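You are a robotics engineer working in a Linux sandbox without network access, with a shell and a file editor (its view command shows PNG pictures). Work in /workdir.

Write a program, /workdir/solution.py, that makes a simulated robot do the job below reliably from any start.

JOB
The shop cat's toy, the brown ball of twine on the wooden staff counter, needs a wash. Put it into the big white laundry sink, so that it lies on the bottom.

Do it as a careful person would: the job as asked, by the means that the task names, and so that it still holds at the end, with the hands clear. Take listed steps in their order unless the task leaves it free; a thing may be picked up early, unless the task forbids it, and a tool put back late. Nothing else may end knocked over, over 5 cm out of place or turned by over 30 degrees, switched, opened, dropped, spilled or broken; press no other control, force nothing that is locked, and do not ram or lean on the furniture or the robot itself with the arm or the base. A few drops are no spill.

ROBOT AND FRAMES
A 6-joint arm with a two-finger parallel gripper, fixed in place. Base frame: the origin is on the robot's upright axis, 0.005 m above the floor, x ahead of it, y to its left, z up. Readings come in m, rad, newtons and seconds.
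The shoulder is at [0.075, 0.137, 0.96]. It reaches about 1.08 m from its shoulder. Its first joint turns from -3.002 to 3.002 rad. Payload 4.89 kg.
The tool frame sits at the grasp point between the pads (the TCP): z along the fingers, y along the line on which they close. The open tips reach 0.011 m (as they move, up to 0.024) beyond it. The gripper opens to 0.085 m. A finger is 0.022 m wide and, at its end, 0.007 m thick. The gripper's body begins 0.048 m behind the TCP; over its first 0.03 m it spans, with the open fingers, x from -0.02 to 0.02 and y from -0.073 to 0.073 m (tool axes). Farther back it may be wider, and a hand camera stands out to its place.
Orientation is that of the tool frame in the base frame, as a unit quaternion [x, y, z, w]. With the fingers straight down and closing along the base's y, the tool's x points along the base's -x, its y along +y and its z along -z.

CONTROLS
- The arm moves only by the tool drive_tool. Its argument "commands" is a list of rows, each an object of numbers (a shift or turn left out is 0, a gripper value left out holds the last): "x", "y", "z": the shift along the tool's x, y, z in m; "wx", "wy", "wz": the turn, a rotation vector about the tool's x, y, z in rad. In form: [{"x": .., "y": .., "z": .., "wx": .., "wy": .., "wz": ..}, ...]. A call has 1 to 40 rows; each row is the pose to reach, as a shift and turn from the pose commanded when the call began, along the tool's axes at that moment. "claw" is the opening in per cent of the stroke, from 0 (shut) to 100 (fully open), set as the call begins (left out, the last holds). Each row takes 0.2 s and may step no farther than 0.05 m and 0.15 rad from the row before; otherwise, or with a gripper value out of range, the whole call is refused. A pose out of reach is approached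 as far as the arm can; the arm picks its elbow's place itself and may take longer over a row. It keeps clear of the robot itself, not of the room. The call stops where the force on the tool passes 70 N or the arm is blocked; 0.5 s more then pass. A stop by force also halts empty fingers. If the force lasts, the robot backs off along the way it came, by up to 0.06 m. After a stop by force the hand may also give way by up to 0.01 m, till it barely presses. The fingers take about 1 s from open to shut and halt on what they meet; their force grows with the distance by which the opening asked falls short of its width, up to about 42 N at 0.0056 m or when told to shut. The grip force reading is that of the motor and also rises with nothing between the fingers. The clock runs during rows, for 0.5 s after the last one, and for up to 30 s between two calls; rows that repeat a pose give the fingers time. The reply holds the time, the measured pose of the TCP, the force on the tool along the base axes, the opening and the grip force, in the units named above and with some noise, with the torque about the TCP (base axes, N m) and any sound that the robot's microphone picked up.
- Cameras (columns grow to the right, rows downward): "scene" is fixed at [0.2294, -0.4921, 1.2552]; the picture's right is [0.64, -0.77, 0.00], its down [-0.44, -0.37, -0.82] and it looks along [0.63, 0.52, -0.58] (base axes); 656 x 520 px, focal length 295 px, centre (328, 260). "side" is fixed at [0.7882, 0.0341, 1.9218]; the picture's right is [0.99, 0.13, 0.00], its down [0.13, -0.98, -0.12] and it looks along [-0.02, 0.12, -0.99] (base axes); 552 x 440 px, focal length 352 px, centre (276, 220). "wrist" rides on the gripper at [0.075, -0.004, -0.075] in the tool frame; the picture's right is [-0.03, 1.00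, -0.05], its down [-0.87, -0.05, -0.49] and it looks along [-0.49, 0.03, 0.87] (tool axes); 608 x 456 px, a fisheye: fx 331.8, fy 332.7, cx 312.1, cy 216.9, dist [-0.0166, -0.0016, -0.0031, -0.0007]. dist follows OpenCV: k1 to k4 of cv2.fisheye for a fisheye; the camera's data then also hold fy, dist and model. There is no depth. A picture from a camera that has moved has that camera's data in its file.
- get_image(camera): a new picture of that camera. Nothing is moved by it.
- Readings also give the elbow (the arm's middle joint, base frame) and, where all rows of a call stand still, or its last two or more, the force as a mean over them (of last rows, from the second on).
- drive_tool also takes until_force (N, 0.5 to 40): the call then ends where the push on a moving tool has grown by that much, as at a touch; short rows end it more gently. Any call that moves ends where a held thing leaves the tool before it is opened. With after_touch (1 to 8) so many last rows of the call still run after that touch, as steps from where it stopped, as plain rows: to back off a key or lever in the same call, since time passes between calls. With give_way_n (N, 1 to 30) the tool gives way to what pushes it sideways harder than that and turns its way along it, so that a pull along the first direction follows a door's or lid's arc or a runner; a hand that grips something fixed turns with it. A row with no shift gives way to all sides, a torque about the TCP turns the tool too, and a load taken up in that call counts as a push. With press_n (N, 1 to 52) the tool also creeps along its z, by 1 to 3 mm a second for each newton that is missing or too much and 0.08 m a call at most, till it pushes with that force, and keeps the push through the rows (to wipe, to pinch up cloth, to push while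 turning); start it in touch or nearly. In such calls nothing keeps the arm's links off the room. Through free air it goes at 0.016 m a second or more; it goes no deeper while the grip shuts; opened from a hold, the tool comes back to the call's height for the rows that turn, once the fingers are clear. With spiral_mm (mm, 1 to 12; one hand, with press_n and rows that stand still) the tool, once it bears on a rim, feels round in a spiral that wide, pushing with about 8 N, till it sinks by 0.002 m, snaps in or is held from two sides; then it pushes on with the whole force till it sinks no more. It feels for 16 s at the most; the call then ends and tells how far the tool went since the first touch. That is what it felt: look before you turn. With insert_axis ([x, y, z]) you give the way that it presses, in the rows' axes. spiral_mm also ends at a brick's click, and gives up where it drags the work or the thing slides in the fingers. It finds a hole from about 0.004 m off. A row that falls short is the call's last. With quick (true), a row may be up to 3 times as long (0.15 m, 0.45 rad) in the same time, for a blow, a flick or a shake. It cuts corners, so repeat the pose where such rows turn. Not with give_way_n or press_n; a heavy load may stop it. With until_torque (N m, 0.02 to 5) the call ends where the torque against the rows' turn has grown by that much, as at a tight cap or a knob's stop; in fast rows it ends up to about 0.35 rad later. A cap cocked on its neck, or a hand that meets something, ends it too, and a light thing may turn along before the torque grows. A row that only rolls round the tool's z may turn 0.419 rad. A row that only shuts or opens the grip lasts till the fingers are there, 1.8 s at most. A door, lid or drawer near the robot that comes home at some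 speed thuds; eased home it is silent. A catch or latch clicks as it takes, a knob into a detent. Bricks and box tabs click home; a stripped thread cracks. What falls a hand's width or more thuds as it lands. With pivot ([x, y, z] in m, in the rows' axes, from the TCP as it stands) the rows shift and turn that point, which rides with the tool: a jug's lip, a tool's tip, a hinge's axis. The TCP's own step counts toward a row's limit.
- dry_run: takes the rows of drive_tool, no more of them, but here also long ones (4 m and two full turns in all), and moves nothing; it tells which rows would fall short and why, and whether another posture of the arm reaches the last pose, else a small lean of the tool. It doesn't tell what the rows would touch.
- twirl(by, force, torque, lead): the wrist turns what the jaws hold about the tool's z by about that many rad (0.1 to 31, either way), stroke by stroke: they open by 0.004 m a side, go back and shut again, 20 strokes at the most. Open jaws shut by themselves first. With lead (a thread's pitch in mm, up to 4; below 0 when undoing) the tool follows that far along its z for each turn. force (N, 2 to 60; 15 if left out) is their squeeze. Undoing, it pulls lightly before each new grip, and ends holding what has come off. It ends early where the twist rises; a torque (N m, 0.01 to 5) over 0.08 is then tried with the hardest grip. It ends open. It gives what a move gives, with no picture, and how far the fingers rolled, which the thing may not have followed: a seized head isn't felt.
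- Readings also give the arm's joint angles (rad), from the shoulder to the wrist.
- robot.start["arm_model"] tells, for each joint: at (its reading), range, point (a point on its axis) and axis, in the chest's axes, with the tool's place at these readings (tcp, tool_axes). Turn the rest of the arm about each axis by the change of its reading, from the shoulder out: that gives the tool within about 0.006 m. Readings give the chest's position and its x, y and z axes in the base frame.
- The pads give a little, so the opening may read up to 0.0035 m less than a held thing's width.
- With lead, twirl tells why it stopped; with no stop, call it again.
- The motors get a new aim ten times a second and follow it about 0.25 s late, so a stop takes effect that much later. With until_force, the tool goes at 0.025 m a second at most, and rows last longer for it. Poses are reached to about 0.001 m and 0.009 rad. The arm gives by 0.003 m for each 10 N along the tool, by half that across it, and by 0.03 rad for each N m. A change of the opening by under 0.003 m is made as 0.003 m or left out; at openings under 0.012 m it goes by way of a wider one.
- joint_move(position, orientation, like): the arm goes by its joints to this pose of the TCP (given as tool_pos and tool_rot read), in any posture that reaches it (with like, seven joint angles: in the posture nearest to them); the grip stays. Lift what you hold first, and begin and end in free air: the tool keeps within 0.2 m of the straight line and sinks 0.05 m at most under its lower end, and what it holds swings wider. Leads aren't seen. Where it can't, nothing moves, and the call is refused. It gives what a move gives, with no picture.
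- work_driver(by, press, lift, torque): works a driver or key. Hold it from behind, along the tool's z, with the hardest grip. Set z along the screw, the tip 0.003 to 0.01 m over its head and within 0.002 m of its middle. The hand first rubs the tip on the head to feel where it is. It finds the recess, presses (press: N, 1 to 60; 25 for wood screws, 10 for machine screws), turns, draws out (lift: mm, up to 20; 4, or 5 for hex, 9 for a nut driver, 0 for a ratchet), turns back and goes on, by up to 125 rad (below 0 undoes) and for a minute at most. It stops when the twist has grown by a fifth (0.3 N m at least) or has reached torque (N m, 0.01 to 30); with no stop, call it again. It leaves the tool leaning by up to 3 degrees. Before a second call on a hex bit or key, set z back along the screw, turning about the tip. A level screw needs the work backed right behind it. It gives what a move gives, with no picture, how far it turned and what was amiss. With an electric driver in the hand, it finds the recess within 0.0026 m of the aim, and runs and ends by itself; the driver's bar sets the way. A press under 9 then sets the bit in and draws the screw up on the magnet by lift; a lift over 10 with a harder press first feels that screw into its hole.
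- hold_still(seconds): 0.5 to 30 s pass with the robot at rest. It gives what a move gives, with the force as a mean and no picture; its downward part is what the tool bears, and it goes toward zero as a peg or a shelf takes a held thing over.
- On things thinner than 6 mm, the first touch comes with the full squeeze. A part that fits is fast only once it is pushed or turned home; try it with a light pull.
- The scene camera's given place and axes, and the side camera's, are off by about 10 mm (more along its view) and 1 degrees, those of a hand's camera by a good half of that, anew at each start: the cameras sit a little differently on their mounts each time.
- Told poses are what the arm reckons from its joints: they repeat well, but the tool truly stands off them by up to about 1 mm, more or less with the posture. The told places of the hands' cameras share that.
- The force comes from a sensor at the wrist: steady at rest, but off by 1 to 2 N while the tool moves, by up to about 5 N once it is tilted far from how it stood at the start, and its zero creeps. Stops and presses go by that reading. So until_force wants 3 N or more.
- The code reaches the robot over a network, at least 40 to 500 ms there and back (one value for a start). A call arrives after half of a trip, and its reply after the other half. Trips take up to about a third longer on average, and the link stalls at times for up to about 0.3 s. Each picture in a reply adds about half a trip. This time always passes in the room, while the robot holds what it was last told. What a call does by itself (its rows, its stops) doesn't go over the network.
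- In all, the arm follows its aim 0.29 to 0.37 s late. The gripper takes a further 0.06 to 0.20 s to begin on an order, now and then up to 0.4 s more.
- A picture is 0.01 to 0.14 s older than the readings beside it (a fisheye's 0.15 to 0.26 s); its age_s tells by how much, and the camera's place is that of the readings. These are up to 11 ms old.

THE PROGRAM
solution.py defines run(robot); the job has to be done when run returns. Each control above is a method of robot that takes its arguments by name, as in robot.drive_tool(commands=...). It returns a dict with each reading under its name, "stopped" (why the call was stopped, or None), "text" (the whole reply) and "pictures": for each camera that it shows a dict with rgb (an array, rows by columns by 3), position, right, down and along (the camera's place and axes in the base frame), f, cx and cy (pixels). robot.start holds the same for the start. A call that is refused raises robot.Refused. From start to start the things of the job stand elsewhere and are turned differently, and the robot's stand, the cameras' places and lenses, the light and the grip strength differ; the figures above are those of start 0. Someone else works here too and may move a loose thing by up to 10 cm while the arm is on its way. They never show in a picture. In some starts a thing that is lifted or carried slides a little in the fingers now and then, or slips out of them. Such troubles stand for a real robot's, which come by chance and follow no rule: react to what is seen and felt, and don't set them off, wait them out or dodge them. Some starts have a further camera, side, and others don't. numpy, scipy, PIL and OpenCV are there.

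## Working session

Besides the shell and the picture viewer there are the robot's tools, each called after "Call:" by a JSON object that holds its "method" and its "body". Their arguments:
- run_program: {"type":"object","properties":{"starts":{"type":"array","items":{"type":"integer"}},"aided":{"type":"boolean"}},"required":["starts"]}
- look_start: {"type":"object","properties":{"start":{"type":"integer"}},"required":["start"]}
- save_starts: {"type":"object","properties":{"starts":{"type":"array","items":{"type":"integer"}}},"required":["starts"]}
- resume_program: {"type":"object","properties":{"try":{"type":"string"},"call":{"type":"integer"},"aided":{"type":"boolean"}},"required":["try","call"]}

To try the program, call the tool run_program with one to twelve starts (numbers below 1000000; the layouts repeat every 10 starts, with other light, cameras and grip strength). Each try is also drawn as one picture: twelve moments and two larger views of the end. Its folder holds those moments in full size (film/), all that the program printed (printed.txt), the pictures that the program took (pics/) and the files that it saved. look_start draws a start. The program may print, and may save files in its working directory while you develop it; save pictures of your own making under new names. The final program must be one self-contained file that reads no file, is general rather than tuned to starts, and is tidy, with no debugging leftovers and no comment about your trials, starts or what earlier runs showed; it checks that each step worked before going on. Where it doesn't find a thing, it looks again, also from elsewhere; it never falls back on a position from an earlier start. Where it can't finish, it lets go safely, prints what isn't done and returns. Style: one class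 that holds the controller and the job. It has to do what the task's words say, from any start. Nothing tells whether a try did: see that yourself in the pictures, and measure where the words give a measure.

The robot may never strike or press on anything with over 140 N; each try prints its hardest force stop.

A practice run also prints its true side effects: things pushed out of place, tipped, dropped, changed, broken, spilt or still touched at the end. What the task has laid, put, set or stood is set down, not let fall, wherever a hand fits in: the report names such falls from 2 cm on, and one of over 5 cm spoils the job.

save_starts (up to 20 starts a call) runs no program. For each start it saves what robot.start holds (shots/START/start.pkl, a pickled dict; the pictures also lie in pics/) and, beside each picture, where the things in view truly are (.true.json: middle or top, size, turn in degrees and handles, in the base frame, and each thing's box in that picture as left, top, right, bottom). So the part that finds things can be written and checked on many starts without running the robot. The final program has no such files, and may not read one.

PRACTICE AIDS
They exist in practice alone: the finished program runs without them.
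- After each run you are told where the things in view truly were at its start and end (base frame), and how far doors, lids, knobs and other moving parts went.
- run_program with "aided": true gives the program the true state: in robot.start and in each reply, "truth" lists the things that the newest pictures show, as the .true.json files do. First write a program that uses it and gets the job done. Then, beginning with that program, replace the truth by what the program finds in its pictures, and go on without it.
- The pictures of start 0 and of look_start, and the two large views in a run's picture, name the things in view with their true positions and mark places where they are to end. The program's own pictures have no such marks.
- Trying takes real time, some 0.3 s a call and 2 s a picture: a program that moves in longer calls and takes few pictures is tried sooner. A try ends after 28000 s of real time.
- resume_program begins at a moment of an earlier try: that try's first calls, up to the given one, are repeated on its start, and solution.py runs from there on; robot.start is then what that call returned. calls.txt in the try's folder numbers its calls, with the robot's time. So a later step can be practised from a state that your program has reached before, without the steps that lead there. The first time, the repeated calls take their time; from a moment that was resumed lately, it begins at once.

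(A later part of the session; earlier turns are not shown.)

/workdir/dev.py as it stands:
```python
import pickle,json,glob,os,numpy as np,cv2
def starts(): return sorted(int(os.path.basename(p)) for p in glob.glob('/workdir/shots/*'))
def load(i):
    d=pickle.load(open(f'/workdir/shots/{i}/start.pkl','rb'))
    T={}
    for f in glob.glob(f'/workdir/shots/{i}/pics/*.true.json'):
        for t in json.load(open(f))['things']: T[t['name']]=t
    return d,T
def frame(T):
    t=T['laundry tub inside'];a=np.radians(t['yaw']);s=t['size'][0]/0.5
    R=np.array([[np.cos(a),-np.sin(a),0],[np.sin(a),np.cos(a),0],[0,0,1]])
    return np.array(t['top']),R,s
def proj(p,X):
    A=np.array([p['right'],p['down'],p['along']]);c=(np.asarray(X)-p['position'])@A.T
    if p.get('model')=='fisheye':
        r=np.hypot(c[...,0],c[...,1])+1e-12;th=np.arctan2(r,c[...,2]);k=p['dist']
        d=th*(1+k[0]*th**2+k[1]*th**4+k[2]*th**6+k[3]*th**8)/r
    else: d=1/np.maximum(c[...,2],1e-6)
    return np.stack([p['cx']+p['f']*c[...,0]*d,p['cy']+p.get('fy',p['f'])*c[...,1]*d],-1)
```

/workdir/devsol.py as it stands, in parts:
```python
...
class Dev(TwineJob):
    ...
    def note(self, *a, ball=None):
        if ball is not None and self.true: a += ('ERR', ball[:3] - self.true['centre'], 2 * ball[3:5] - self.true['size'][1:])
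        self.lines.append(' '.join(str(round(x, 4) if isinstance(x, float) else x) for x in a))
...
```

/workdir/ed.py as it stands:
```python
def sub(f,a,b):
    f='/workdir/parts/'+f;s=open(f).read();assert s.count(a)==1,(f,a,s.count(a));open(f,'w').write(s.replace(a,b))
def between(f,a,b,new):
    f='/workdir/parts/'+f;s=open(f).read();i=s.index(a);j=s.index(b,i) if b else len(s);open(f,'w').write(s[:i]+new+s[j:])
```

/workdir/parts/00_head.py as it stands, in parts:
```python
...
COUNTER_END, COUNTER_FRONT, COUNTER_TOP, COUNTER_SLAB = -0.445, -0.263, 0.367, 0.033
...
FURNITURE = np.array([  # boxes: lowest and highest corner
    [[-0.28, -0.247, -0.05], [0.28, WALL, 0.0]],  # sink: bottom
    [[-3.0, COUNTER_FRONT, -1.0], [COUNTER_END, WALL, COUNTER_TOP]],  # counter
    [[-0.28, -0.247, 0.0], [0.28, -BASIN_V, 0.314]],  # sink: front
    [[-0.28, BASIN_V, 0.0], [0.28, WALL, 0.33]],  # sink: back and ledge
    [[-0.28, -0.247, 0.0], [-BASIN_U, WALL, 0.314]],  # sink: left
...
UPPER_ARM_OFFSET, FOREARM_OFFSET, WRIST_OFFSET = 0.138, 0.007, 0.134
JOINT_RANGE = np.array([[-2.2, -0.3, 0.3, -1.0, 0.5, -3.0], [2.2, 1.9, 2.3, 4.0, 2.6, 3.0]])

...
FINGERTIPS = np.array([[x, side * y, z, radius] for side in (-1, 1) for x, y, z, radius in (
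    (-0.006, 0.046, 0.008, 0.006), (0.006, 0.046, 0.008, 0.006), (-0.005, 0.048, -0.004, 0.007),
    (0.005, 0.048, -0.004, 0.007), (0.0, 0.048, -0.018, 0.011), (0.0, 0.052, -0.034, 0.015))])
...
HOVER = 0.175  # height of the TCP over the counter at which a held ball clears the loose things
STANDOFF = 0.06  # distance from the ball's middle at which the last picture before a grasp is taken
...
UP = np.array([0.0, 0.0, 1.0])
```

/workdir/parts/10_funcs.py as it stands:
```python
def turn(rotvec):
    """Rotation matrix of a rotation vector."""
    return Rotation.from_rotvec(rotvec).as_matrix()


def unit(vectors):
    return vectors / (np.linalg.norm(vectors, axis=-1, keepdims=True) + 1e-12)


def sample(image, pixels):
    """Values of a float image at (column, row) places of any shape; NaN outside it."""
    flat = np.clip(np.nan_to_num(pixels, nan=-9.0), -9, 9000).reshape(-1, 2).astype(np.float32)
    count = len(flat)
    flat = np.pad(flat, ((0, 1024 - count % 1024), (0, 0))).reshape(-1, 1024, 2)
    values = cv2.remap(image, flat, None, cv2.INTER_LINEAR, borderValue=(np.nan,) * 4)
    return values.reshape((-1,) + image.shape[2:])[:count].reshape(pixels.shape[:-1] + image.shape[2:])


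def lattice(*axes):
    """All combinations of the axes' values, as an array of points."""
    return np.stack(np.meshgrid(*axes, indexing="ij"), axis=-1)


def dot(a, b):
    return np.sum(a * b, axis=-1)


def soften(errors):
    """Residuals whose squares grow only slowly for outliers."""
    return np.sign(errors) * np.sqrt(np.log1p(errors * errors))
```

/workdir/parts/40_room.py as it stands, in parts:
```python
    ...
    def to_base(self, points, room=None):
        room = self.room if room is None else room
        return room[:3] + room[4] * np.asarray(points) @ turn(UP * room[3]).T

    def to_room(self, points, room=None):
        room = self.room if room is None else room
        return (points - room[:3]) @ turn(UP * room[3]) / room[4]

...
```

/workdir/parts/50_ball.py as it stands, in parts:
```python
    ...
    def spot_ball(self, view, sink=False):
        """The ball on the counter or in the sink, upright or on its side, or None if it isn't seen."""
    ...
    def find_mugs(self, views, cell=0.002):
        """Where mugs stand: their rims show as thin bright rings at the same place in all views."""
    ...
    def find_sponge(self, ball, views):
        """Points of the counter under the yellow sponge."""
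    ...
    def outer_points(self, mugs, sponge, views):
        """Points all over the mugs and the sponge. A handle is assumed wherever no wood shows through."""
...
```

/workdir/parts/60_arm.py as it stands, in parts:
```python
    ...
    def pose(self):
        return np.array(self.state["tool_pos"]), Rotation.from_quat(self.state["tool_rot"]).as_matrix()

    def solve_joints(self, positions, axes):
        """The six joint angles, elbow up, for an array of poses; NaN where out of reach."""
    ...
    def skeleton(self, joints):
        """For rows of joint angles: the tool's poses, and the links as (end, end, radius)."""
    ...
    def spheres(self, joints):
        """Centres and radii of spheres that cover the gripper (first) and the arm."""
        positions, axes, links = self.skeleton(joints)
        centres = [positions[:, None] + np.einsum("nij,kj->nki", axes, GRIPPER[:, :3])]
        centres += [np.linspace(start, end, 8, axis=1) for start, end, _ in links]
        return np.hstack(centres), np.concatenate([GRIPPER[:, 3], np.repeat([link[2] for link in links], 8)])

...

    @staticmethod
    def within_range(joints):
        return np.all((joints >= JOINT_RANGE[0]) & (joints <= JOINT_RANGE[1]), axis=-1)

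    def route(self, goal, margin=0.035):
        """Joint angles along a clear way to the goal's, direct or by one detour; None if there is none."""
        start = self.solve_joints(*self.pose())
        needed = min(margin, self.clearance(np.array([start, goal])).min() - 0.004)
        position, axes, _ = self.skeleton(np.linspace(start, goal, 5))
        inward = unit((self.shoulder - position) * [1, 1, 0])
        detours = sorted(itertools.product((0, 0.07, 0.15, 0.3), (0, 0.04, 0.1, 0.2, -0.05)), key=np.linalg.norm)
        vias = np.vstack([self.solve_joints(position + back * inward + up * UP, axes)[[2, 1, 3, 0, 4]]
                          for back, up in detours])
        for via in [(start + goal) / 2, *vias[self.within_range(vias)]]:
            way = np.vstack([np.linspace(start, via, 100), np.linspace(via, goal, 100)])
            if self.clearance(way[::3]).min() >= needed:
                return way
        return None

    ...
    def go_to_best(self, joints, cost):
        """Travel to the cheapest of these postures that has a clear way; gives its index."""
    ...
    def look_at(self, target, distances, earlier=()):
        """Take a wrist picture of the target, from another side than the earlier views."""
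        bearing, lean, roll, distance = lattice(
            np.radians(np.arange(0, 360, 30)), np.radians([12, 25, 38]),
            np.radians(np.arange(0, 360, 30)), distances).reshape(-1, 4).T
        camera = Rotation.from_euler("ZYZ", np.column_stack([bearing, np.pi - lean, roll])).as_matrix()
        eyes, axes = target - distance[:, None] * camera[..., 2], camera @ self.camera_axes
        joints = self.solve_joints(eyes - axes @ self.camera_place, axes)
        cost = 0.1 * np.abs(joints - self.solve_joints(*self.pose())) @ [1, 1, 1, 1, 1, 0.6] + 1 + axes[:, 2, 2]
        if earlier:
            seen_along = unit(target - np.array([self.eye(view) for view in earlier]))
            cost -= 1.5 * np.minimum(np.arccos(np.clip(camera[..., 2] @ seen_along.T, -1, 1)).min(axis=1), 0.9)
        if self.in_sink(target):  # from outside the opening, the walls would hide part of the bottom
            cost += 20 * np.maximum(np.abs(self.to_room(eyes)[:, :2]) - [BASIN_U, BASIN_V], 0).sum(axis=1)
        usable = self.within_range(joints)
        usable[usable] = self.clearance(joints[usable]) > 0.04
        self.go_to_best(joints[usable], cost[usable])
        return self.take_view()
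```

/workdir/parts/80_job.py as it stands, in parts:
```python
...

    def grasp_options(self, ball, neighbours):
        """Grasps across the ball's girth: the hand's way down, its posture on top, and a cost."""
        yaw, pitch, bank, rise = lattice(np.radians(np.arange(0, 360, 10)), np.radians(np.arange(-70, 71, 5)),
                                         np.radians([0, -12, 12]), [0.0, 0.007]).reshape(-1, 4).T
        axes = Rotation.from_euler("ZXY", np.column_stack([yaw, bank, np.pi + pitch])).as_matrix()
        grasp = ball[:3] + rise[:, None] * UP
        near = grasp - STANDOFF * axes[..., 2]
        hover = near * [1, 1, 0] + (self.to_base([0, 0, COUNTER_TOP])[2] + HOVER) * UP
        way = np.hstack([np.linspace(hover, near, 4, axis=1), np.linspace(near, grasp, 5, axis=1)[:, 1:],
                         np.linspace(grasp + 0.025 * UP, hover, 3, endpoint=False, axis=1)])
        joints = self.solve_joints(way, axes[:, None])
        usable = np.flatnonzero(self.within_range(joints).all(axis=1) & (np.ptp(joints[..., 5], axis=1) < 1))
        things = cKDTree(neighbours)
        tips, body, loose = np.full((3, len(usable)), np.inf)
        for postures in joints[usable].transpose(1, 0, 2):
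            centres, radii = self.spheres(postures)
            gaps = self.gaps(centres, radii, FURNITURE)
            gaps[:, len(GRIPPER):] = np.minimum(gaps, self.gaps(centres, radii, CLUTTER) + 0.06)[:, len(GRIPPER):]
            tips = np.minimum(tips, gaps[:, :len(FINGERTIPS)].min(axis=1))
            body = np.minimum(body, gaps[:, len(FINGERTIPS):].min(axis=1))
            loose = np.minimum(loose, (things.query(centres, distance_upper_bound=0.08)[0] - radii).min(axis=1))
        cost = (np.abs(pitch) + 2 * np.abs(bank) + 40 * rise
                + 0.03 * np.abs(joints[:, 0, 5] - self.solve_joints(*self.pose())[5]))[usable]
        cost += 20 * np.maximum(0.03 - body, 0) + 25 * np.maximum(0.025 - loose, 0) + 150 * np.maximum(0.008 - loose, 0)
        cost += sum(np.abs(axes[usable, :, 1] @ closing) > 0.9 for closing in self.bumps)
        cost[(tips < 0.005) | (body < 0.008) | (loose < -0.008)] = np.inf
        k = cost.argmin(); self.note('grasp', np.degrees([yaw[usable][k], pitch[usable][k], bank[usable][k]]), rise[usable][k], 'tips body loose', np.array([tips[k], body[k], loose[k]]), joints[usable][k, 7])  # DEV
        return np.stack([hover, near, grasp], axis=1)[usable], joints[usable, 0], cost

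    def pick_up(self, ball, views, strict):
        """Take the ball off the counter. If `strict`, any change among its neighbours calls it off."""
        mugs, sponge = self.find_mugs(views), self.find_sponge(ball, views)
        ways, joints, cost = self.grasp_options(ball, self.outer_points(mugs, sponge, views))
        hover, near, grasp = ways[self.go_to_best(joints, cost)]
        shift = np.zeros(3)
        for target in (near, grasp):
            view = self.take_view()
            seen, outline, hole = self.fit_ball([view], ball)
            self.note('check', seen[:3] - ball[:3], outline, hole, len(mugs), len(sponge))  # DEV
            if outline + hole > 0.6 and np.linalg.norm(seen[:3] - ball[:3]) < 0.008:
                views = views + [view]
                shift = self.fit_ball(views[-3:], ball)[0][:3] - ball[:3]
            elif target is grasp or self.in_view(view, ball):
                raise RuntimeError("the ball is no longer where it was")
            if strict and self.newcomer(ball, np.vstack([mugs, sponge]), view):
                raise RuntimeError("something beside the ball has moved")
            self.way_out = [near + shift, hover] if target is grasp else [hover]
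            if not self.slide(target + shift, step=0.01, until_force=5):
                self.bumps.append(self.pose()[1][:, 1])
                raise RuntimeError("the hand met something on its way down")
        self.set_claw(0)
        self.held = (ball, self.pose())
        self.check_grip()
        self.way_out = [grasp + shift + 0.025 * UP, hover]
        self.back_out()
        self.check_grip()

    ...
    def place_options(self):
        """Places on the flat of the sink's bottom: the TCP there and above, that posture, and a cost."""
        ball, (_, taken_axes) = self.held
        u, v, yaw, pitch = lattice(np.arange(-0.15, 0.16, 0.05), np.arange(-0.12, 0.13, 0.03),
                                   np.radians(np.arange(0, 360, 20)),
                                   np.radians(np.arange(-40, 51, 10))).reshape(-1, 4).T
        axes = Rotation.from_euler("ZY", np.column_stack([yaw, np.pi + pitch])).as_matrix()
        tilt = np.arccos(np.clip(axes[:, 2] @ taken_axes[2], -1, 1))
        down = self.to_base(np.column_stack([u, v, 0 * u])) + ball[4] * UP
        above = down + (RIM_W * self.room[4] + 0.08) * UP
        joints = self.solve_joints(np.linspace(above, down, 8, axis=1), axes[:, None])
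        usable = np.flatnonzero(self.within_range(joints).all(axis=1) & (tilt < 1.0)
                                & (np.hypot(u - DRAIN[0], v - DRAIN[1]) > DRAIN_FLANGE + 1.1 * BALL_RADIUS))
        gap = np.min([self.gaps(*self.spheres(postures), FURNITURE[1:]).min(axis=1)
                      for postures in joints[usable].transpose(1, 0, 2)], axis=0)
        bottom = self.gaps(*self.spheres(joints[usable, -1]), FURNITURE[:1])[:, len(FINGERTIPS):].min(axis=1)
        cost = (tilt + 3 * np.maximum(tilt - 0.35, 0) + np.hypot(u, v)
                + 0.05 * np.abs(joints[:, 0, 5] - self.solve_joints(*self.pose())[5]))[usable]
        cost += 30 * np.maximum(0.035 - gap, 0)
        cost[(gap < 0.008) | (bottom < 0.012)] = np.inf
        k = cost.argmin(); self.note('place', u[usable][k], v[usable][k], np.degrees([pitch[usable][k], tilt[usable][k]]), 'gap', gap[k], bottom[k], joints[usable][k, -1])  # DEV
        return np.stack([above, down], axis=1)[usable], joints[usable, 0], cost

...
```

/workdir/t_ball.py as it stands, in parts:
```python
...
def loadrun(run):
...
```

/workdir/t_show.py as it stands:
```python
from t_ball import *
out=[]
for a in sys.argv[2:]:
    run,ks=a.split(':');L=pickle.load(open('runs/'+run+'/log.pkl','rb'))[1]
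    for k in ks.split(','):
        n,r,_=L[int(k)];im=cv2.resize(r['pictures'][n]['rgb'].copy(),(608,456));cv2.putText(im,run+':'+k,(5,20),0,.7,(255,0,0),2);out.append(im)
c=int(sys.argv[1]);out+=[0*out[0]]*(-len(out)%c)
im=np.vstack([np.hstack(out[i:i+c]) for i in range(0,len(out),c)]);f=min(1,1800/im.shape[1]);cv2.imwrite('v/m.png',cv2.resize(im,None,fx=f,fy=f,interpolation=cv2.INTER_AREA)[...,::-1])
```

```bash
cd /workdir && cat runs/006_start23/notes.txt | grep -v '^drive' ; python t_show.py 3 006_start23:1,4,5,6,7,8; python - <<'E'
from t_ball import *
J,V,TT=loadrun('runs/006_start23');print(J.shoulder,J.to_room(np.array([1.027,-.525,.972])),J.to_room(J.shoulder))
print(J.robot.start['arm_model'])
E
grep -h -E '^(grasp|place|release)' runs/006_*/notes.txt
```

```text
pic 0 ([0.976, -0.481, 0.972], 0)
pic 1 ([0.976, -0.481, 0.972], 0)
pic 2 ([0.976, -0.481, 0.972], 0)
pic 3 ([0.976, -0.481, 0.972], 0)
pic 4 ([0.976, -0.481, 0.972], 0)
joint 0.9907 1.0
ball [ 0.9749 -0.4814  0.9721  0.0357  0.0285 -0.0003  0.    ] ERR [-0.0011 -0.0004  0.0001] [0.0014 0.0039]
grasp [160.  40.   0.] 0.0 tips body loose [0.0144 0.0352    inf] [-0.661   1.224   0.3708  2.2687  1.3722  2.8994]
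pic 5 ([0.976, -0.481, 0.972], 0)
check [ 0.0002  0.0008 -0.0023] 1.0 1.0 1 257
pic 6 ([1.027, -0.525, 0.972], 0)
check [-0.0018  0.0027 -0.0018] 0.2222 0.0 1 257
pic 7 ([1.027, -0.525, 0.972], 0)
pic 8 ([1.027, -0.525, 0.972], 0)
pic 9 ([1.027, -0.525, 0.972], 0)
joint 1.0 1.0
ball [ 1.0263 -0.5251  0.9718  0.0356  0.0284  0.0008  0.    ] ERR [-0.0007 -0.0001 -0.0002] [0.0011 0.0038]
[0.0599 0.     0.96  ] [-0.4914  0.301   0.396 ] [-0.143  -0.6922  0.3845]
{'at': [-1.40621, -0.1487, 0.0, 1.54409, 1.39661, 1.57132, -1.40551], 'range': [[-2.96706, 2.96706], [-1.65806, 1.95477], [0.0, 0.0], [0.03491, 2.86234], [-1.15192, 4.76475], [-2.96706, 2.96706], [-3.05433, 3.05433]], 'point': [[0.06, 0.0, 0.0], [0.1961, 0.0226, 0.0], [0.1961, 0.0226, 0.0], [0.0566, 0.0632, 0.4203], [0.1198, -0.3175, 0.4887], [0.2451, -0.2967, 0.4887], [0.2615, -0.3955, 0.3888]], 'axis': [[0.0, 0.0, 1.0], [0.9865, 0.1638, 0.0], [0.0, 0.0, 0.0], [0.9865, 0.1638, 0.0], [-0.9865, -0.1638, 0.0], [-0.1638, 0.9865, -0.0011], [-0.0003, -0.0012, -1.0]], 'slides': [False, False, False, False, False, False, False], 'tcp': [0.2614, -0.3957, 0.2468], 'tool_axes': [[-1.0, 0.0007, 0.0003], [0.0007, 1.0, -0.0012], [-0.0003, -0.0012, -1.0]]}
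grasp [ 10. -15.   0.] 0.0 tips body loose [0.0125 0.0344 0.0319] [0.4689 1.0853 0.6348 1.9711 1.646  0.2849]
place -0.1 -0.06 [-20.       4.7619] gap 0.0318 0.0468 [-0.1435  1.1868  1.3685  2.3173  1.8287  2.3309]
release [ 0.0002 -0.      0.0058]
grasp [ 80. -50.   0.] 0.0 tips body loose [0.0164 0.0452 0.0577] [ 0.8871  1.1856  0.4525  2.4434  1.1881 -0.3446]
place -0.1 0.0 [-30.      20.4067] gap 0.0383 0.0307 [ 0.4794  1.141   1.5873  3.1812  1.2985 -0.5047]
release [0.0005 0.0006 0.0155]
grasp [150.  15.   0.] 0.0 tips body loose [0.0095 0.0378 0.0536] [ 0.4103  0.7567  1.2268  2.1415  1.7804 -2.2244]
place -0.1 -0.03 [10.      5.2552] gap 0.0366 0.0565 [-0.1199  1.1121  1.5698  2.562   1.6979 -0.8104]
release [ 0.0002 -0.0004  0.0044]
grasp [160.  40.   0.] 0.0 tips body loose [0.0144 0.0352    inf] [-0.661   1.224   0.3708  2.2687  1.3722  2.8994]
grasp [290.   0.   0.] 0.0 tips body loose [0.0141 0.0591 0.032 ] [-0.1386  0.5422  1.5786  2.1208  1.5708  1.0831]
place -0.15 0.0 [0.     0.1145] gap 0.0303 0.0582 [-0.8722  1.1531  1.5851  2.7382  1.5708 -0.8722]
release [-0.0005  0.0013  0.0078]
grasp [310. -20.   0.] 0.0 tips body loose [0.0122 0.0428 0.0251] [-0.1443  1.1088  0.6462  2.0202  1.8005  0.6976]
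place -0.1 -0.09 [-20.       0.2904] gap 0.0335 0.0466 [-0.7722  1.1615  1.4518  2.2929  1.7117  2.7412]
release [ 0.0009 -0.0001  0.0055]
grasp [330. -15.   0.] 0.0 tips body loose [0.0159 0.0602 0.0279] [-0.3267  0.8648  0.752   1.8737  1.6215  0.1904]
place -0.15 -0.06 [-20.       5.1079] gap 0.0231 0.0503 [-0.9159  1.109   1.2381  2.0056  1.6448  2.9366]
release [0.0002 0.0008 0.0078]
grasp [190.  15.   0.] 0.0 tips body loose [0.0131 0.0376 0.0332] [-0.3938  1.0145  0.7051  1.9417  1.431   2.5888]
grasp [320. -30.   0.] 0.0 tips body loose [0.0119 0.0275 0.0317] [-0.2328  1.1684  0.5272  2.1719  1.7971  0.4102]
place -0.05 -0.12 [-30.       0.2125] gap 0.0322 0.0257 [-1.0425  1.1699  1.3405  2.0126  1.7404  2.8404]
release [ 0.0002 -0.0003  0.0072]
grasp [170.  20.   0.] 0.0 tips body loose [0.0167 0.0574 0.0553] [-0.3393  0.9194  0.69    1.9541  1.5147  2.9866]
place -0.15 -0.06 [20.     0.345] gap 0.0277 0.0594 [-0.984   1.1027  1.2675  2.0342  1.6674 -0.2694]
release [0.0007 0.0004 0.0068]
grasp [190.   0.   0.] 0.0 tips body loose [0.0147 0.0597 0.0376] [-0.2658  0.5085  1.5214  2.0299  1.5708  2.7013]
place -0.15 0.0 [0.     0.3242] gap 0.0354 0.0584 [-0.817   1.1189  1.5544  2.6733  1.5708 -0.817 ]
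release [ 0.0009 -0.0005  0.0087]
grasp [ 10. -15.   0.] 0.0 tips body loose [0.0143 0.0366 0.033 ] [0.4689 1.0846 0.6367 1.9723 1.646  0.2848]
place -0.1 -0.06 [-20.       5.1028] gap 0.0319 0.0468 [-0.1444  1.1954  1.3605  2.3182  1.8289  2.33  ]
release [0.     0.0004 0.0078]
grasp [190.  15.   0.] 0.0 tips body loose [0.0101 0.0357 0.0322] [-0.3935  1.014   0.706   1.9421  1.4311  2.5892]
grasp [80.  5.  0.] 0.0 tips body loose [0.012  0.0337 0.0291] [-0.3898  0.9336  0.7855  1.7378  1.656  -1.7868]
place -0.1 -0.03 [10.     4.715] gap 0.0314 0.0557 [-0.9735  1.1649  1.3582  2.381   1.6725 -0.6172]
release [ 0.0004 -0.0001  0.0039]
```

View /workdir/v/m.png

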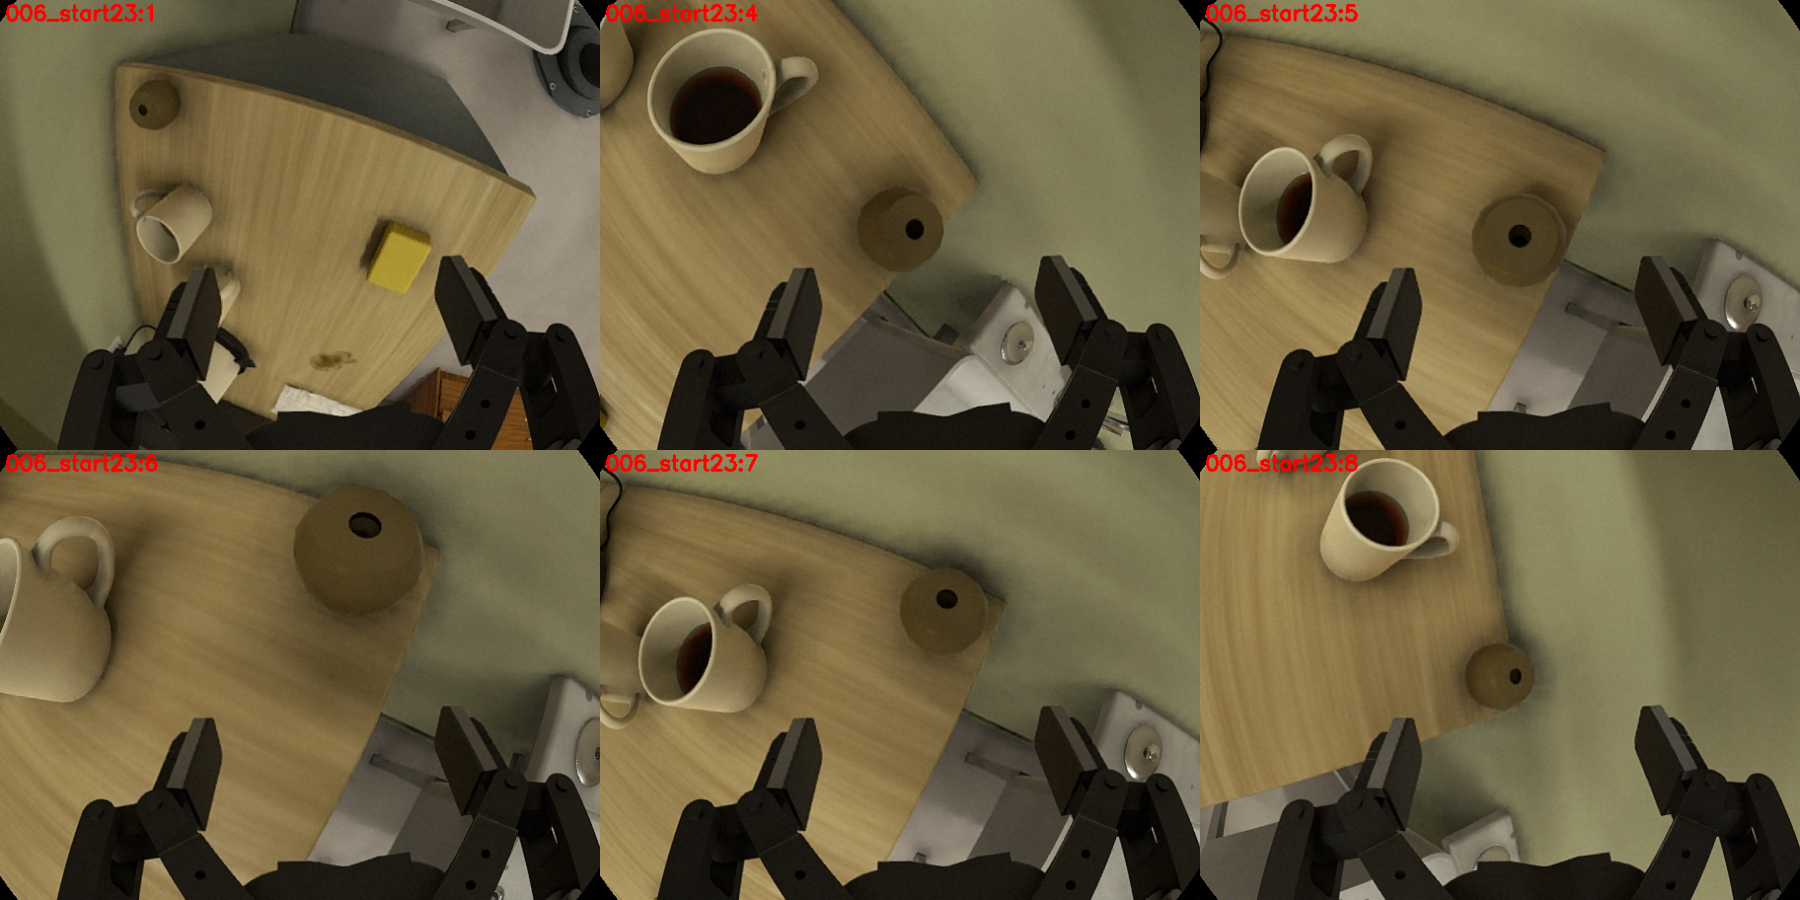

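```bash
cd /workdir && python - <<'E'
from ed import *
between('80_job.py','    def grasp_options','    def pick_up','''    def grasp_options(self, ball, neighbours, short):
        """Grasps across the ball's girth, `short` of its middle: the way down, its first posture, a cost."""
        yaw, pitch, bank, rise = lattice(np.radians(np.arange(0, 360, 10)), np.radians(np.arange(-70, 71, 5)),
                                         np.radians([0, -12, 12]), [0.0, 0.007]).reshape(-1, 4).T
        axes = Rotation.from_euler("ZXY", np.column_stack([yaw, bank, np.pi + pitch])).as_matrix()
        fingers = axes[..., 2]
        grasp = ball[:3] + rise[:, None] * UP - short * fingers
        near, lifted = grasp - STANDOFF * fingers, grasp + 0.02 * UP - 0.008 * fingers
        hover = near * [1, 1, 0] + (self.to_base([0, 0, COUNTER_TOP])[2] + HOVER) * UP
        way = np.hstack([np.linspace(hover, near, 4, axis=1), np.linspace(near, grasp, 5, axis=1)[:, 1:],
                         np.linspace(lifted, hover, 3, endpoint=False, axis=1)])
        joints = self.solve_joints(way, axes[:, None])
        usable = np.flatnonzero(self.within_range(joints).all(axis=1) & (np.ptp(joints[..., 5], axis=1) < 1))
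        things = cKDTree(neighbours)
        tips, body, loose = np.full((3, len(usable)), np.inf)
        for postures in joints[usable].transpose(1, 0, 2):
            centres, radii = self.spheres(postures)
            gaps = self.gaps(centres, radii, FURNITURE)
            tips = np.minimum(tips, gaps[:, :len(FINGERTIPS)].min(axis=1))
            body = np.minimum(body, gaps[:, len(FINGERTIPS):].min(axis=1))
            loose = np.minimum(loose, (things.query(centres, distance_upper_bound=0.1)[0] - radii).min(axis=1))
        carried = things.query(np.linspace(lifted, hover, 6)[:, usable] + ball[:3] - grasp[usable])[0].min(axis=0)
        cost = (np.abs(pitch) + 2 * np.abs(bank) + 40 * rise + self.strain(joints).max(axis=1)
                + 0.03 * np.abs(joints[:, 0, 5] - self.solve_joints(*self.pose())[5])
                + sum(np.abs(axes[..., 1] @ closing) > 0.9 for closing in self.bumps))[usable]
        cost += (20 * shortfall(body, 0.03) + 25 * shortfall(loose, 0.025) + 150 * shortfall(loose, 0.008)
                 + 100 * shortfall(carried, ball[3]))
        cost[(tips < 0.005) | (body < 0.008) | (loose < -0.004)] = np.inf
        if len(cost): k = cost.argmin(); self.best = (cost[k], *np.degrees([yaw[usable][k], pitch[usable][k], bank[usable][k]]), rise[usable][k], short, tips[k], body[k], loose[k], carried[k] - ball[3], joints[usable][k, 7, 2]); self.note('grasp', np.array(self.best))  # DEV
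        return np.stack([hover, near, grasp, lifted], axis=1)[usable], joints[usable, 0], cost

''')
sub('80_job.py','''        ways, joints, cost = self.grasp_options(ball, self.outer_points(mugs, sponge, views))
        hover, near, grasp = ways[self.go_to_best(joints, cost)]
''','''        neighbours = self.outer_points(mugs, sponge, views)
        for short in (0.0, 0.005, 0.009, 0.013):  # at the end of its reach the arm uses its fingertips
            ways, joints, cost = self.grasp_options(ball, neighbours, short)
            if np.isfinite(cost).any():
                break
        hover, near, grasp, lifted = ways[self.go_to_best(joints, cost)]
''')
sub('80_job.py','[grasp + shift + 0.025 * UP, hover]','[lifted + shift, hover]')
sub('80_job.py','''        ball, (_, taken_axes) = self.held
''','''        ball, (taken_at, taken_axes) = self.held
''')
sub('80_job.py','''0 * u])) + ball[4] * UP
''','''0 * u])) + ball[4] * UP + axes @ ((taken_at - ball[:3]) @ taken_axes)
''')
between('80_job.py','        cost = (tilt +','        cost[(gap <','''        cost = (tilt + 3 * np.maximum(tilt - 0.55, 0) + np.hypot(u, v) + self.strain(joints).max(axis=1)
                + 0.05 * np.abs(joints[:, 0, 5] - self.solve_joints(*self.pose())[5]))[usable]
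        cost += 30 * shortfall(gap, 0.035) + 60 * shortfall(gap, 0.02)
''')
sub('80_job.py',"        k = cost.argmin(); self.note('place'","        k = cost.argmin(); self.bestp = (cost[k], np.degrees(tilt[usable][k]), gap[k]); self.note('place'")
sub('10_funcs.py','def soften','''def shortfall(values, wanted):
    return np.maximum(wanted - values, 0)


def soften''')
sub('60_arm.py','    def route','''    @staticmethod
    def strain(joints):
        """A cost for postures with the elbow nearly straight."""
        return 3 * shortfall(joints[..., 2], 0.45)

    def route''')
sub('60_arm.py','''        if earlier:
''','''        cost += self.strain(joints)
        if earlier:
''')
sub('00_head.py','[[-2.2, -0.3, 0.3,','[[-2.2, -0.3, 0.1,')
E
sh build.sh; cat > t_feas.py <<'E'
from t_mug import *
from multiprocessing import Pool
def one(s):
    J,V,TT=loadrun(f'runs/006_start{s}');vs=V[2:5];b0=J.spot_ball(V[4]) if J.spot_ball(V[4]) is not None else J.spot_ball(V[5]);m=J.find_mugs(vs);sp=J.find_sponge(b0,vs);P=J.outer_points(m,sp,vs);T=S.cKDTree(P[:,:2]);rng=np.random.default_rng(s);out=[]
    while len(out)<N:
        a=rng.uniform(0,6.3);b=b0.copy();b[:2]+=rng.uniform(.05,.1)*np.array([np.cos(a),np.sin(a)])
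        if s==23 and not out: b[:2]=1.0263,-.5251
        u,v,_=J.to_room(b[:3])
        if T.query(b[:2])[0]<b[3]+.003 or u>S.COUNTER_END-.03 or not S.COUNTER_FRONT+.03<v<.31: continue
        J.held=None;J.state=V[4]['state'];t=time.time()
        for short in (0,.005,.009,.013):
            w,q,c=J.grasp_options(b,P,short)
            if np.isfinite(c).any():break
        t=time.time()-t;row=[s,u,v,np.linalg.norm(b[:3]-J.shoulder),T.query(b[:2])[0]-b[3],t]
        if np.isfinite(c).any():
            k=c.argmin();p,ax,_=J.skeleton(q[k:k+1]);r1=J.route(q[k]) is not None;J.held=(b,(w[k,2],ax[0]));J.state=dict(tool_pos=p[0],tool_rot=S.Rotation.from_matrix(ax[0]).as_quat());_,q2,c2=J.place_options()
            row+=[*J.best,*J.bestp,r1,J.route(q2[c2.argmin()]) is not None]
        out.append(row)
    return out
N=14
if __name__=='__main__':
    cv2.setNumThreads(1);np.set_printoptions(precision=3,linewidth=250)
    R=sum(Pool(2).map(one,[int(a) for a in sys.argv[1:]] or range(20,30),1),[]);print(len(R),'s u v dist gap time | cost yaw pitch bank rise short tips body loose carried elbow | cost tilt gap r1 r2')
    for r in R:
        if len(r)==6 or r[6]>1.5 or r[19]<.018 or not(r[20] and r[21]): print(*['%.3g'%x for x in r])
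E
export OMP_NUM_THREADS=1 OPENBLAS_NUM_THREADS=1; time python t_feas.py
```

```text
140 s u v dist gap time | cost yaw pitch bank rise short tips body loose carried elbow | cost tilt gap r1 r2
21 -0.487 -0.0531 1.08 0.0515 0.139 1.55 70 -65 0 0 0 0.0161 0.0318 0.0433 0.058 0.326 0.898 35 0.046 1 1
21 -0.496 -0.0564 1.08 0.0412 0.0757 2.12 250 65 0 0 0 0.0161 0.033 0.0321 0.0478 0.168 0.432 15 0.0347 1 1
21 -0.541 -0.0594 1.13 0.00521 0.139
21 -0.507 -0.0612 1.09 0.0298 0.0806 2.72 70 -70 0 0 0.005 0.0182 0.0108 0.0241 0.0364 0.1 0.642 30 0.0356 1 1
21 -0.512 -0.0333 1.11 0.0469 0.274
23 -0.491 0.301 1.1 0.0982 0.147 3.02 160 65 12 0 0.013 0.00927 0.00849 0.0779 0.0981 0.107 1.07 27.6 0.0249 1 1
23 -0.548 0.26 1.08 0.0275 0.287 2.11 160 55 0 0 0.005 0.0155 0.0266 0.0159 0.0296 0.172 0.906 15 0.0238 1 1
23 -0.546 0.283 1.1 0.0384 0.134
23 -0.504 0.28 1.08 0.0776 0.0904 2.3 160 60 0 0 0 0.0129 0.0202 0.0617 0.079 0.105 0.952 20 0.0259 1 1
23 -0.526 0.292 1.1 0.0616 0.142
23 -0.527 0.28 1.09 0.055 0.148 3.27 170 65 12 0.007 0.009 0.0146 0.00911 0.0437 0.0565 0.113 1.07 27.6 0.0259 1 1
23 -0.514 0.305 1.11 0.0795 0.164
real	8m36.302s
user	14m9.309s
sys	0m13.390s
```

Call:
{"method": "resume_program", "body": {"try": "006_start23", "call": 29, "aided": true}}

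```text
start 23: the program ran to its end; ended at 172 s after 50 calls; force stops 0; side effects: none; picture: runs/007_start23/film.png
truly, at the start (base frame, m): ball of twine middle [0.976, -0.481, 0.972], turned -161.0 degrees; laundry tub inside top [0.436, -0.635, 0.565], turned -138.0 degrees
truly, at the end (base frame, m): ball of twine middle [0.423, -0.53, 0.591], turned 5.0 degrees; laundry tub inside top [0.436, -0.635, 0.565], turned -138.0 degrees; cold tap middle [0.596, -0.91, 0.957], turned to -0.0 degrees (shut 0.0, open 85.0); tap spout middle [0.591, -0.806, 1.162], turned to 0.0 degrees (shut 0.0, open 60.0); hot tap middle [0.693, -0.821, 0.957], turned to 0.0 degrees (shut 0.0, open 85.0)
truly, parts that move: tap spout turns from 0 (shut) to 60 (open) degrees: 0 at the start, 0 to 0 on the way, 0 at the end; hot tap turns from 0 (shut) to 85 (open) degrees: 0 at the start, 0 to 0 on the way, 0 at the end; cold tap turns from 0 (shut) to 85 (open) degrees: -0 at the start, -0 to -0 on the way, -0 at the end
A step failed: the arm has no clear way to where it is needed.
Done: the ball of twine lies on the bottom of the sink.
```

```bash
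cd /workdir && cat runs/007_start23/notes.txt | cut -c1-220; ls runs/007_start23/film
```

```text
drive 24 {} 66.6 [0.4137, 0.1358, 1.2871] [-0.4, -0.6, -0.4] 0.0853 0.0 
pic 0 ([1.027, -0.525, 0.972], 0)
drive 11 {} 75.6 [0.3857, -0.1935, 1.2892] [-0.7, -0.7, -0.4] 0.0853 0.0 
pic 1 ([1.027, -0.525, 0.972], 0)
drive 9 {} 86.3 [0.4395, -0.418, 1.1832] [-0.5, -0.2, -0.3] 0.0853 0.0 
pic 2 ([1.027, -0.525, 0.972], 0)
drive 11 {} 90.6 [0.7132, -0.2098, 1.2549] [-1.0, -0.3, -0.1] 0.0853 0.0 
pic 3 ([1.027, -0.525, 0.972], 0)
pic 4 ([1.027, -0.525, 0.972], 0)
drive 19 {} 98.5 [0.8999, -0.5073, 1.1942] [-1.8, 1.0, 0.0] 0.0853 0.0 
pic 5 ([1.027, -0.525, 0.972], 0)
drive 7 {} 102.1 [0.911, -0.4989, 1.1032] [-1.6, 1.1, -0.2] 0.0853 0.0 
pic 6 ([1.027, -0.525, 0.972], 0)
joint 1.0 1.0
ball [ 1.0268 -0.5253  0.9714  0.0355  0.0281  0.0006  0.    ] ERR [-0.0002 -0.0003 -0.0006] [0.0009 0.0031]
grasp [     inf 150.      70.     -12.       0.       0.013    0.0089   0.0028   0.0477   0.094    0.1099]
pic 7 ([1.027, -0.525, 0.972], 0)
drive 34 {} 113.2 [0.9297, -0.4092, 1.1786] [-1.4, 0.8, -0.6] 0.0853 0.1 
pic 8 ([1.027, -0.525, 0.972], 0)
drive 8 {} 117.2 [0.9075, -0.484, 1.1952] [-1.8, 1.3, -1.5] 0.0853 0.1 
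pic 9 ([1.027, -0.525, 0.972], 0)
joint 1.0 1.0
ball [ 1.0262 -0.5254  0.972   0.0356  0.0283 -0.0091  0.    ] ERR [-0.0008 -0.0004  0.    ] [0.0013 0.0036]
grasp [  3.0373 160.      65.      12.       0.       0.013    0.0102   0.0088   0.0728   0.0939   0.1005]
drive 5 {} 121.0 [0.9663, -0.4971, 1.118] [-2.2, 1.4, 0.2] 0.0853 0.0 
pic 10 ([1.027, -0.525, 0.972], 0)
check [ 0.0004 -0.0005 -0.001 ] 1.0 1.0 2 0
drive 12 {'until_force': 5} 128.1 [0.9663, -0.4966, 1.0018] [-2.8, 1.8, 0.7] 0.0853 0.1 
pic 11 ([1.027, -0.525, 0.972], 0)
check [ 0.0003 -0.0003 -0.0007] 1.0 1.0 2 0
drive 7 {'until_force': 5} 132.9 [1.0157, -0.5204, 0.976] [-2.4, 1.4, -0.5] 0.0853 0.0 
drive 7 {'claw': 0} 136.2 [1.0152, -0.5205, 0.9773] [-2.3, 1.6, 2.1] 0.0559 70.3 
drive 1 {} 137.2 [1.0106, -0.5182, 0.9987] [-2.4, 1.7, -1.3] 0.0559 70.1 
drive 6 {} 139.1 [0.9654, -0.4964, 1.1179] [-2.7, 2.0, -1.2] 0.0559 70.1 
place -0.05 -0.09 [40.     27.6946] gap 0.0247 0.0575 [-0.9818  1.1568  1.3018  2.0224  2.1347 -0.8536]
drive 34 {} 148.8 [0.4202, -0.5308, 1.0035] [-1.2, -0.2, -0.5] 0.0559 70.1 
drive 14 {} 152.4 [0.4203, -0.5297, 0.6545] [-0.7, -0.4, -1.2] 0.0559 70.5 
drive 27 {'until_force': 4} 156.4 [0.4197, -0.5299, 0.6114] [-0.7, -0.9, 1.3] 0.0559 70.2 stopped in row 17: the force on the tool changed by as much as was asked; the commanded pose now lies on the r
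drive 13 {'until_force': 4} 157.6 [0.4197, -0.5299, 0.6114] [-1.1, -1.3, 1.6] 0.0559 70.5 stopped in row 3: the force on the tool changed by as much as was asked; the commanded pose now lies on the ro
drive 13 {'until_force': 4} 158.7 [0.4199, -0.53, 0.6114] [-1.0, -1.0, 0.7] 0.0559 69.7 stopped in row 3: the force on the tool changed by as much as was asked; the commanded pose now lies on the ro
release [0.0002 0.0002 0.0121]
drive 7 {'claw': 100} 161.5 [0.4199, -0.53, 0.6114] [-1.4, -0.7, -0.1] 0.0853 0.1 
drive 16 {} 165.5 [0.4187, -0.5298, 1.0018] [-0.8, 0.0, -0.3] 0.0853 0.0 
pic 12 ([0.423, -0.53, 0.591], 0)
drive 14 {} 170.6 [0.2859, -0.7448, 0.9558] [-1.2, -0.7, -0.1] 0.0853 0.0 
pic 13 ([0.423, -0.53, 0.591], 0)
joint 1.0 1.0
00_0s.png
01_14s.png
02_30s.png
03_41s.png
04_57s.png
05_76s.png
06_92s.png
07_105s.png
08_121s.png
09_136s.png
10_158s.png
11_172s.png
```

View /workdir/runs/007_start23/film.png

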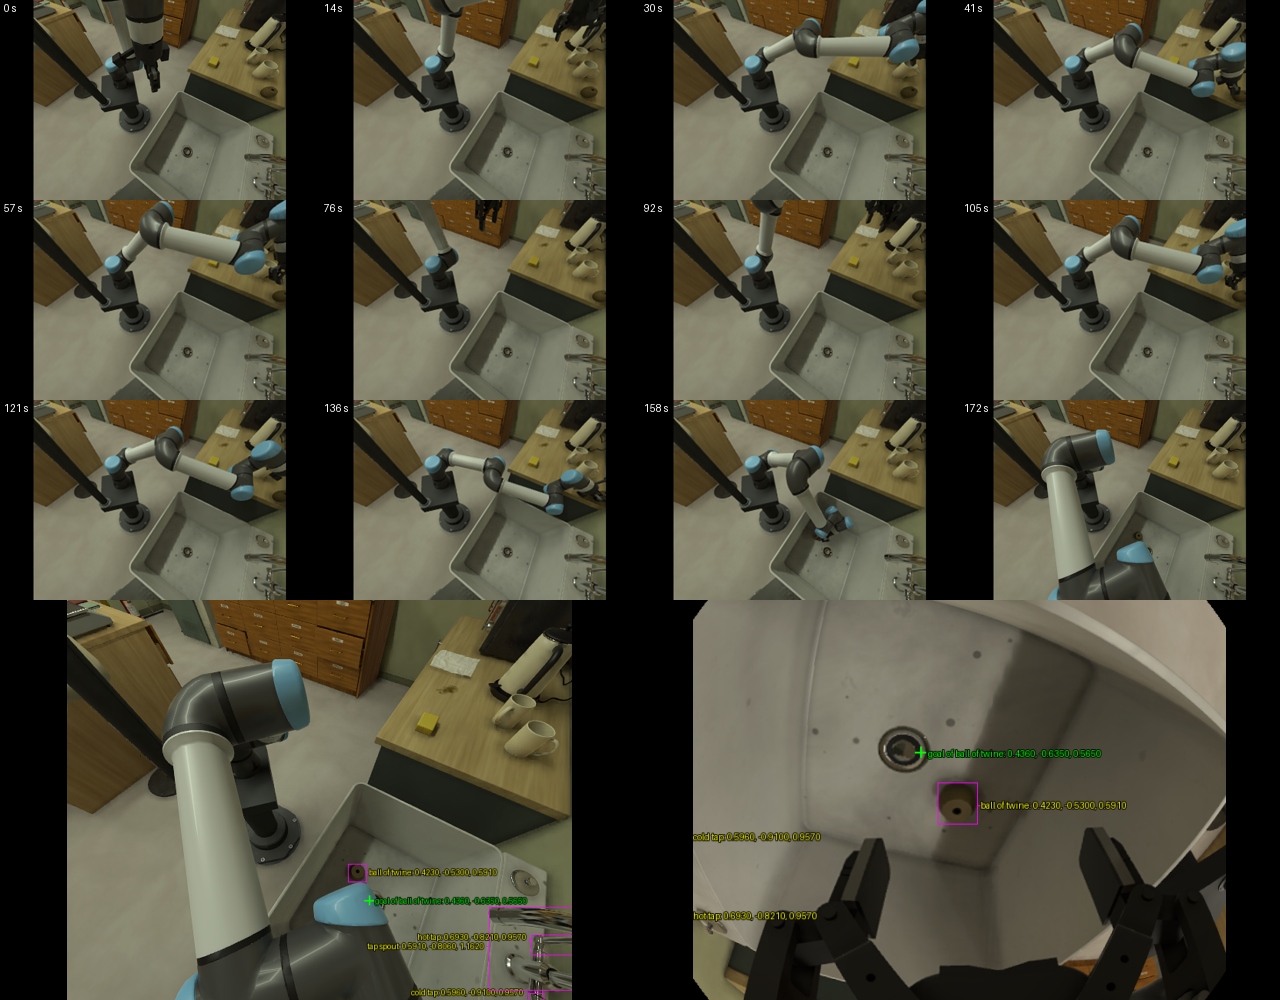

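```bash
cd /workdir && python - <<'E'
from dev import *
np.set_printoptions(precision=2,suppress=True)
out=[]
for i in range(10):
    d,T=load(i);o,R,s=frame(T);P=d['pictures']
    print(i,'scene',np.array(P['scene']['position']),'side',np.array(P['side']['position']),'room',(P['scene']['position']-o)@R/s,(P['side']['position']-o)@R/s,'robot',(-o@R/s)[:2])
    if i in (0,1,3,4):
      col=[]
      for a,b in (('scene','side'),('side','scene')):
        im=P[a]['rgb'].copy();p=proj(P[a],P[b]['position']);cv2.circle(im,tuple(np.clip(p,-999,9999).astype(int)),12,(255,0,0),2);col.append(cv2.resize(im,(480,380)))
      out.append(np.vstack(col))
cv2.imwrite('v/m.png',np.hstack(out)[...,::-1])
E
```

```text
0 scene [ 0.23 -0.49  1.26] side [0.79 0.03 1.92] room [ 0.43 -0.54  0.78] [-0.16  0.01  1.48] robot [-0.07 -0.81]
1 scene [0.06 0.65 1.51] side [0.43 0.55 2.03] room [-0.19 -0.53  0.86] [-0.12 -0.17  1.34] robot [ 0.41 -0.55]
2 scene [ 0.06 -0.49  1.26] side [0.44 0.04 1.83] room [ 0.48 -0.67  0.78] [-0.09 -0.29  1.38] robot [-0.03 -0.76]
3 scene [ 0.22 -0.64  1.48] side [ 0.45 -0.36  2.  ] room [ 0.16 -0.13  0.88] [-0.19 -0.18  1.38] robot [-0.1  -0.74]
4 scene [0.4  0.49 1.41] side [ 0.64 -0.06  1.89] room [-0.71 -0.8   0.96] [-0.46 -0.21  1.47] robot [-0.03 -0.74]
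5 scene [ 0.41 -0.5   1.4 ] side [ 0.63 -0.12  1.9 ] room [ 0.13 -0.12  0.96] [-0.33 -0.2   1.49] robot [ 0.01 -0.79]
6 scene [0.22 0.49 1.36] side [ 0.4  -0.26  2.04] room [-0.58 -0.89  0.72] [-0.19 -0.29  1.35] robot [-0.11 -0.74]
7 scene [0.4  0.49 1.28] side [ 0.32 -0.41  1.9 ] room [-0.65 -0.89  0.76] [ 0.01 -0.24  1.4 ] robot [-0.01 -0.78]
8 scene [ 0.4  -0.64  1.51] side [ 0.44 -0.27  2.08] room [ 0.02 -0.03  0.86] [-0.23 -0.27  1.39] robot [-0.09 -0.72]
9 scene [0.4  0.49 1.44] side [ 0.59 -0.57  1.89] room [-0.66 -0.77  0.93] [-0.    0.11  1.39] robot [-0.02 -0.73]
```

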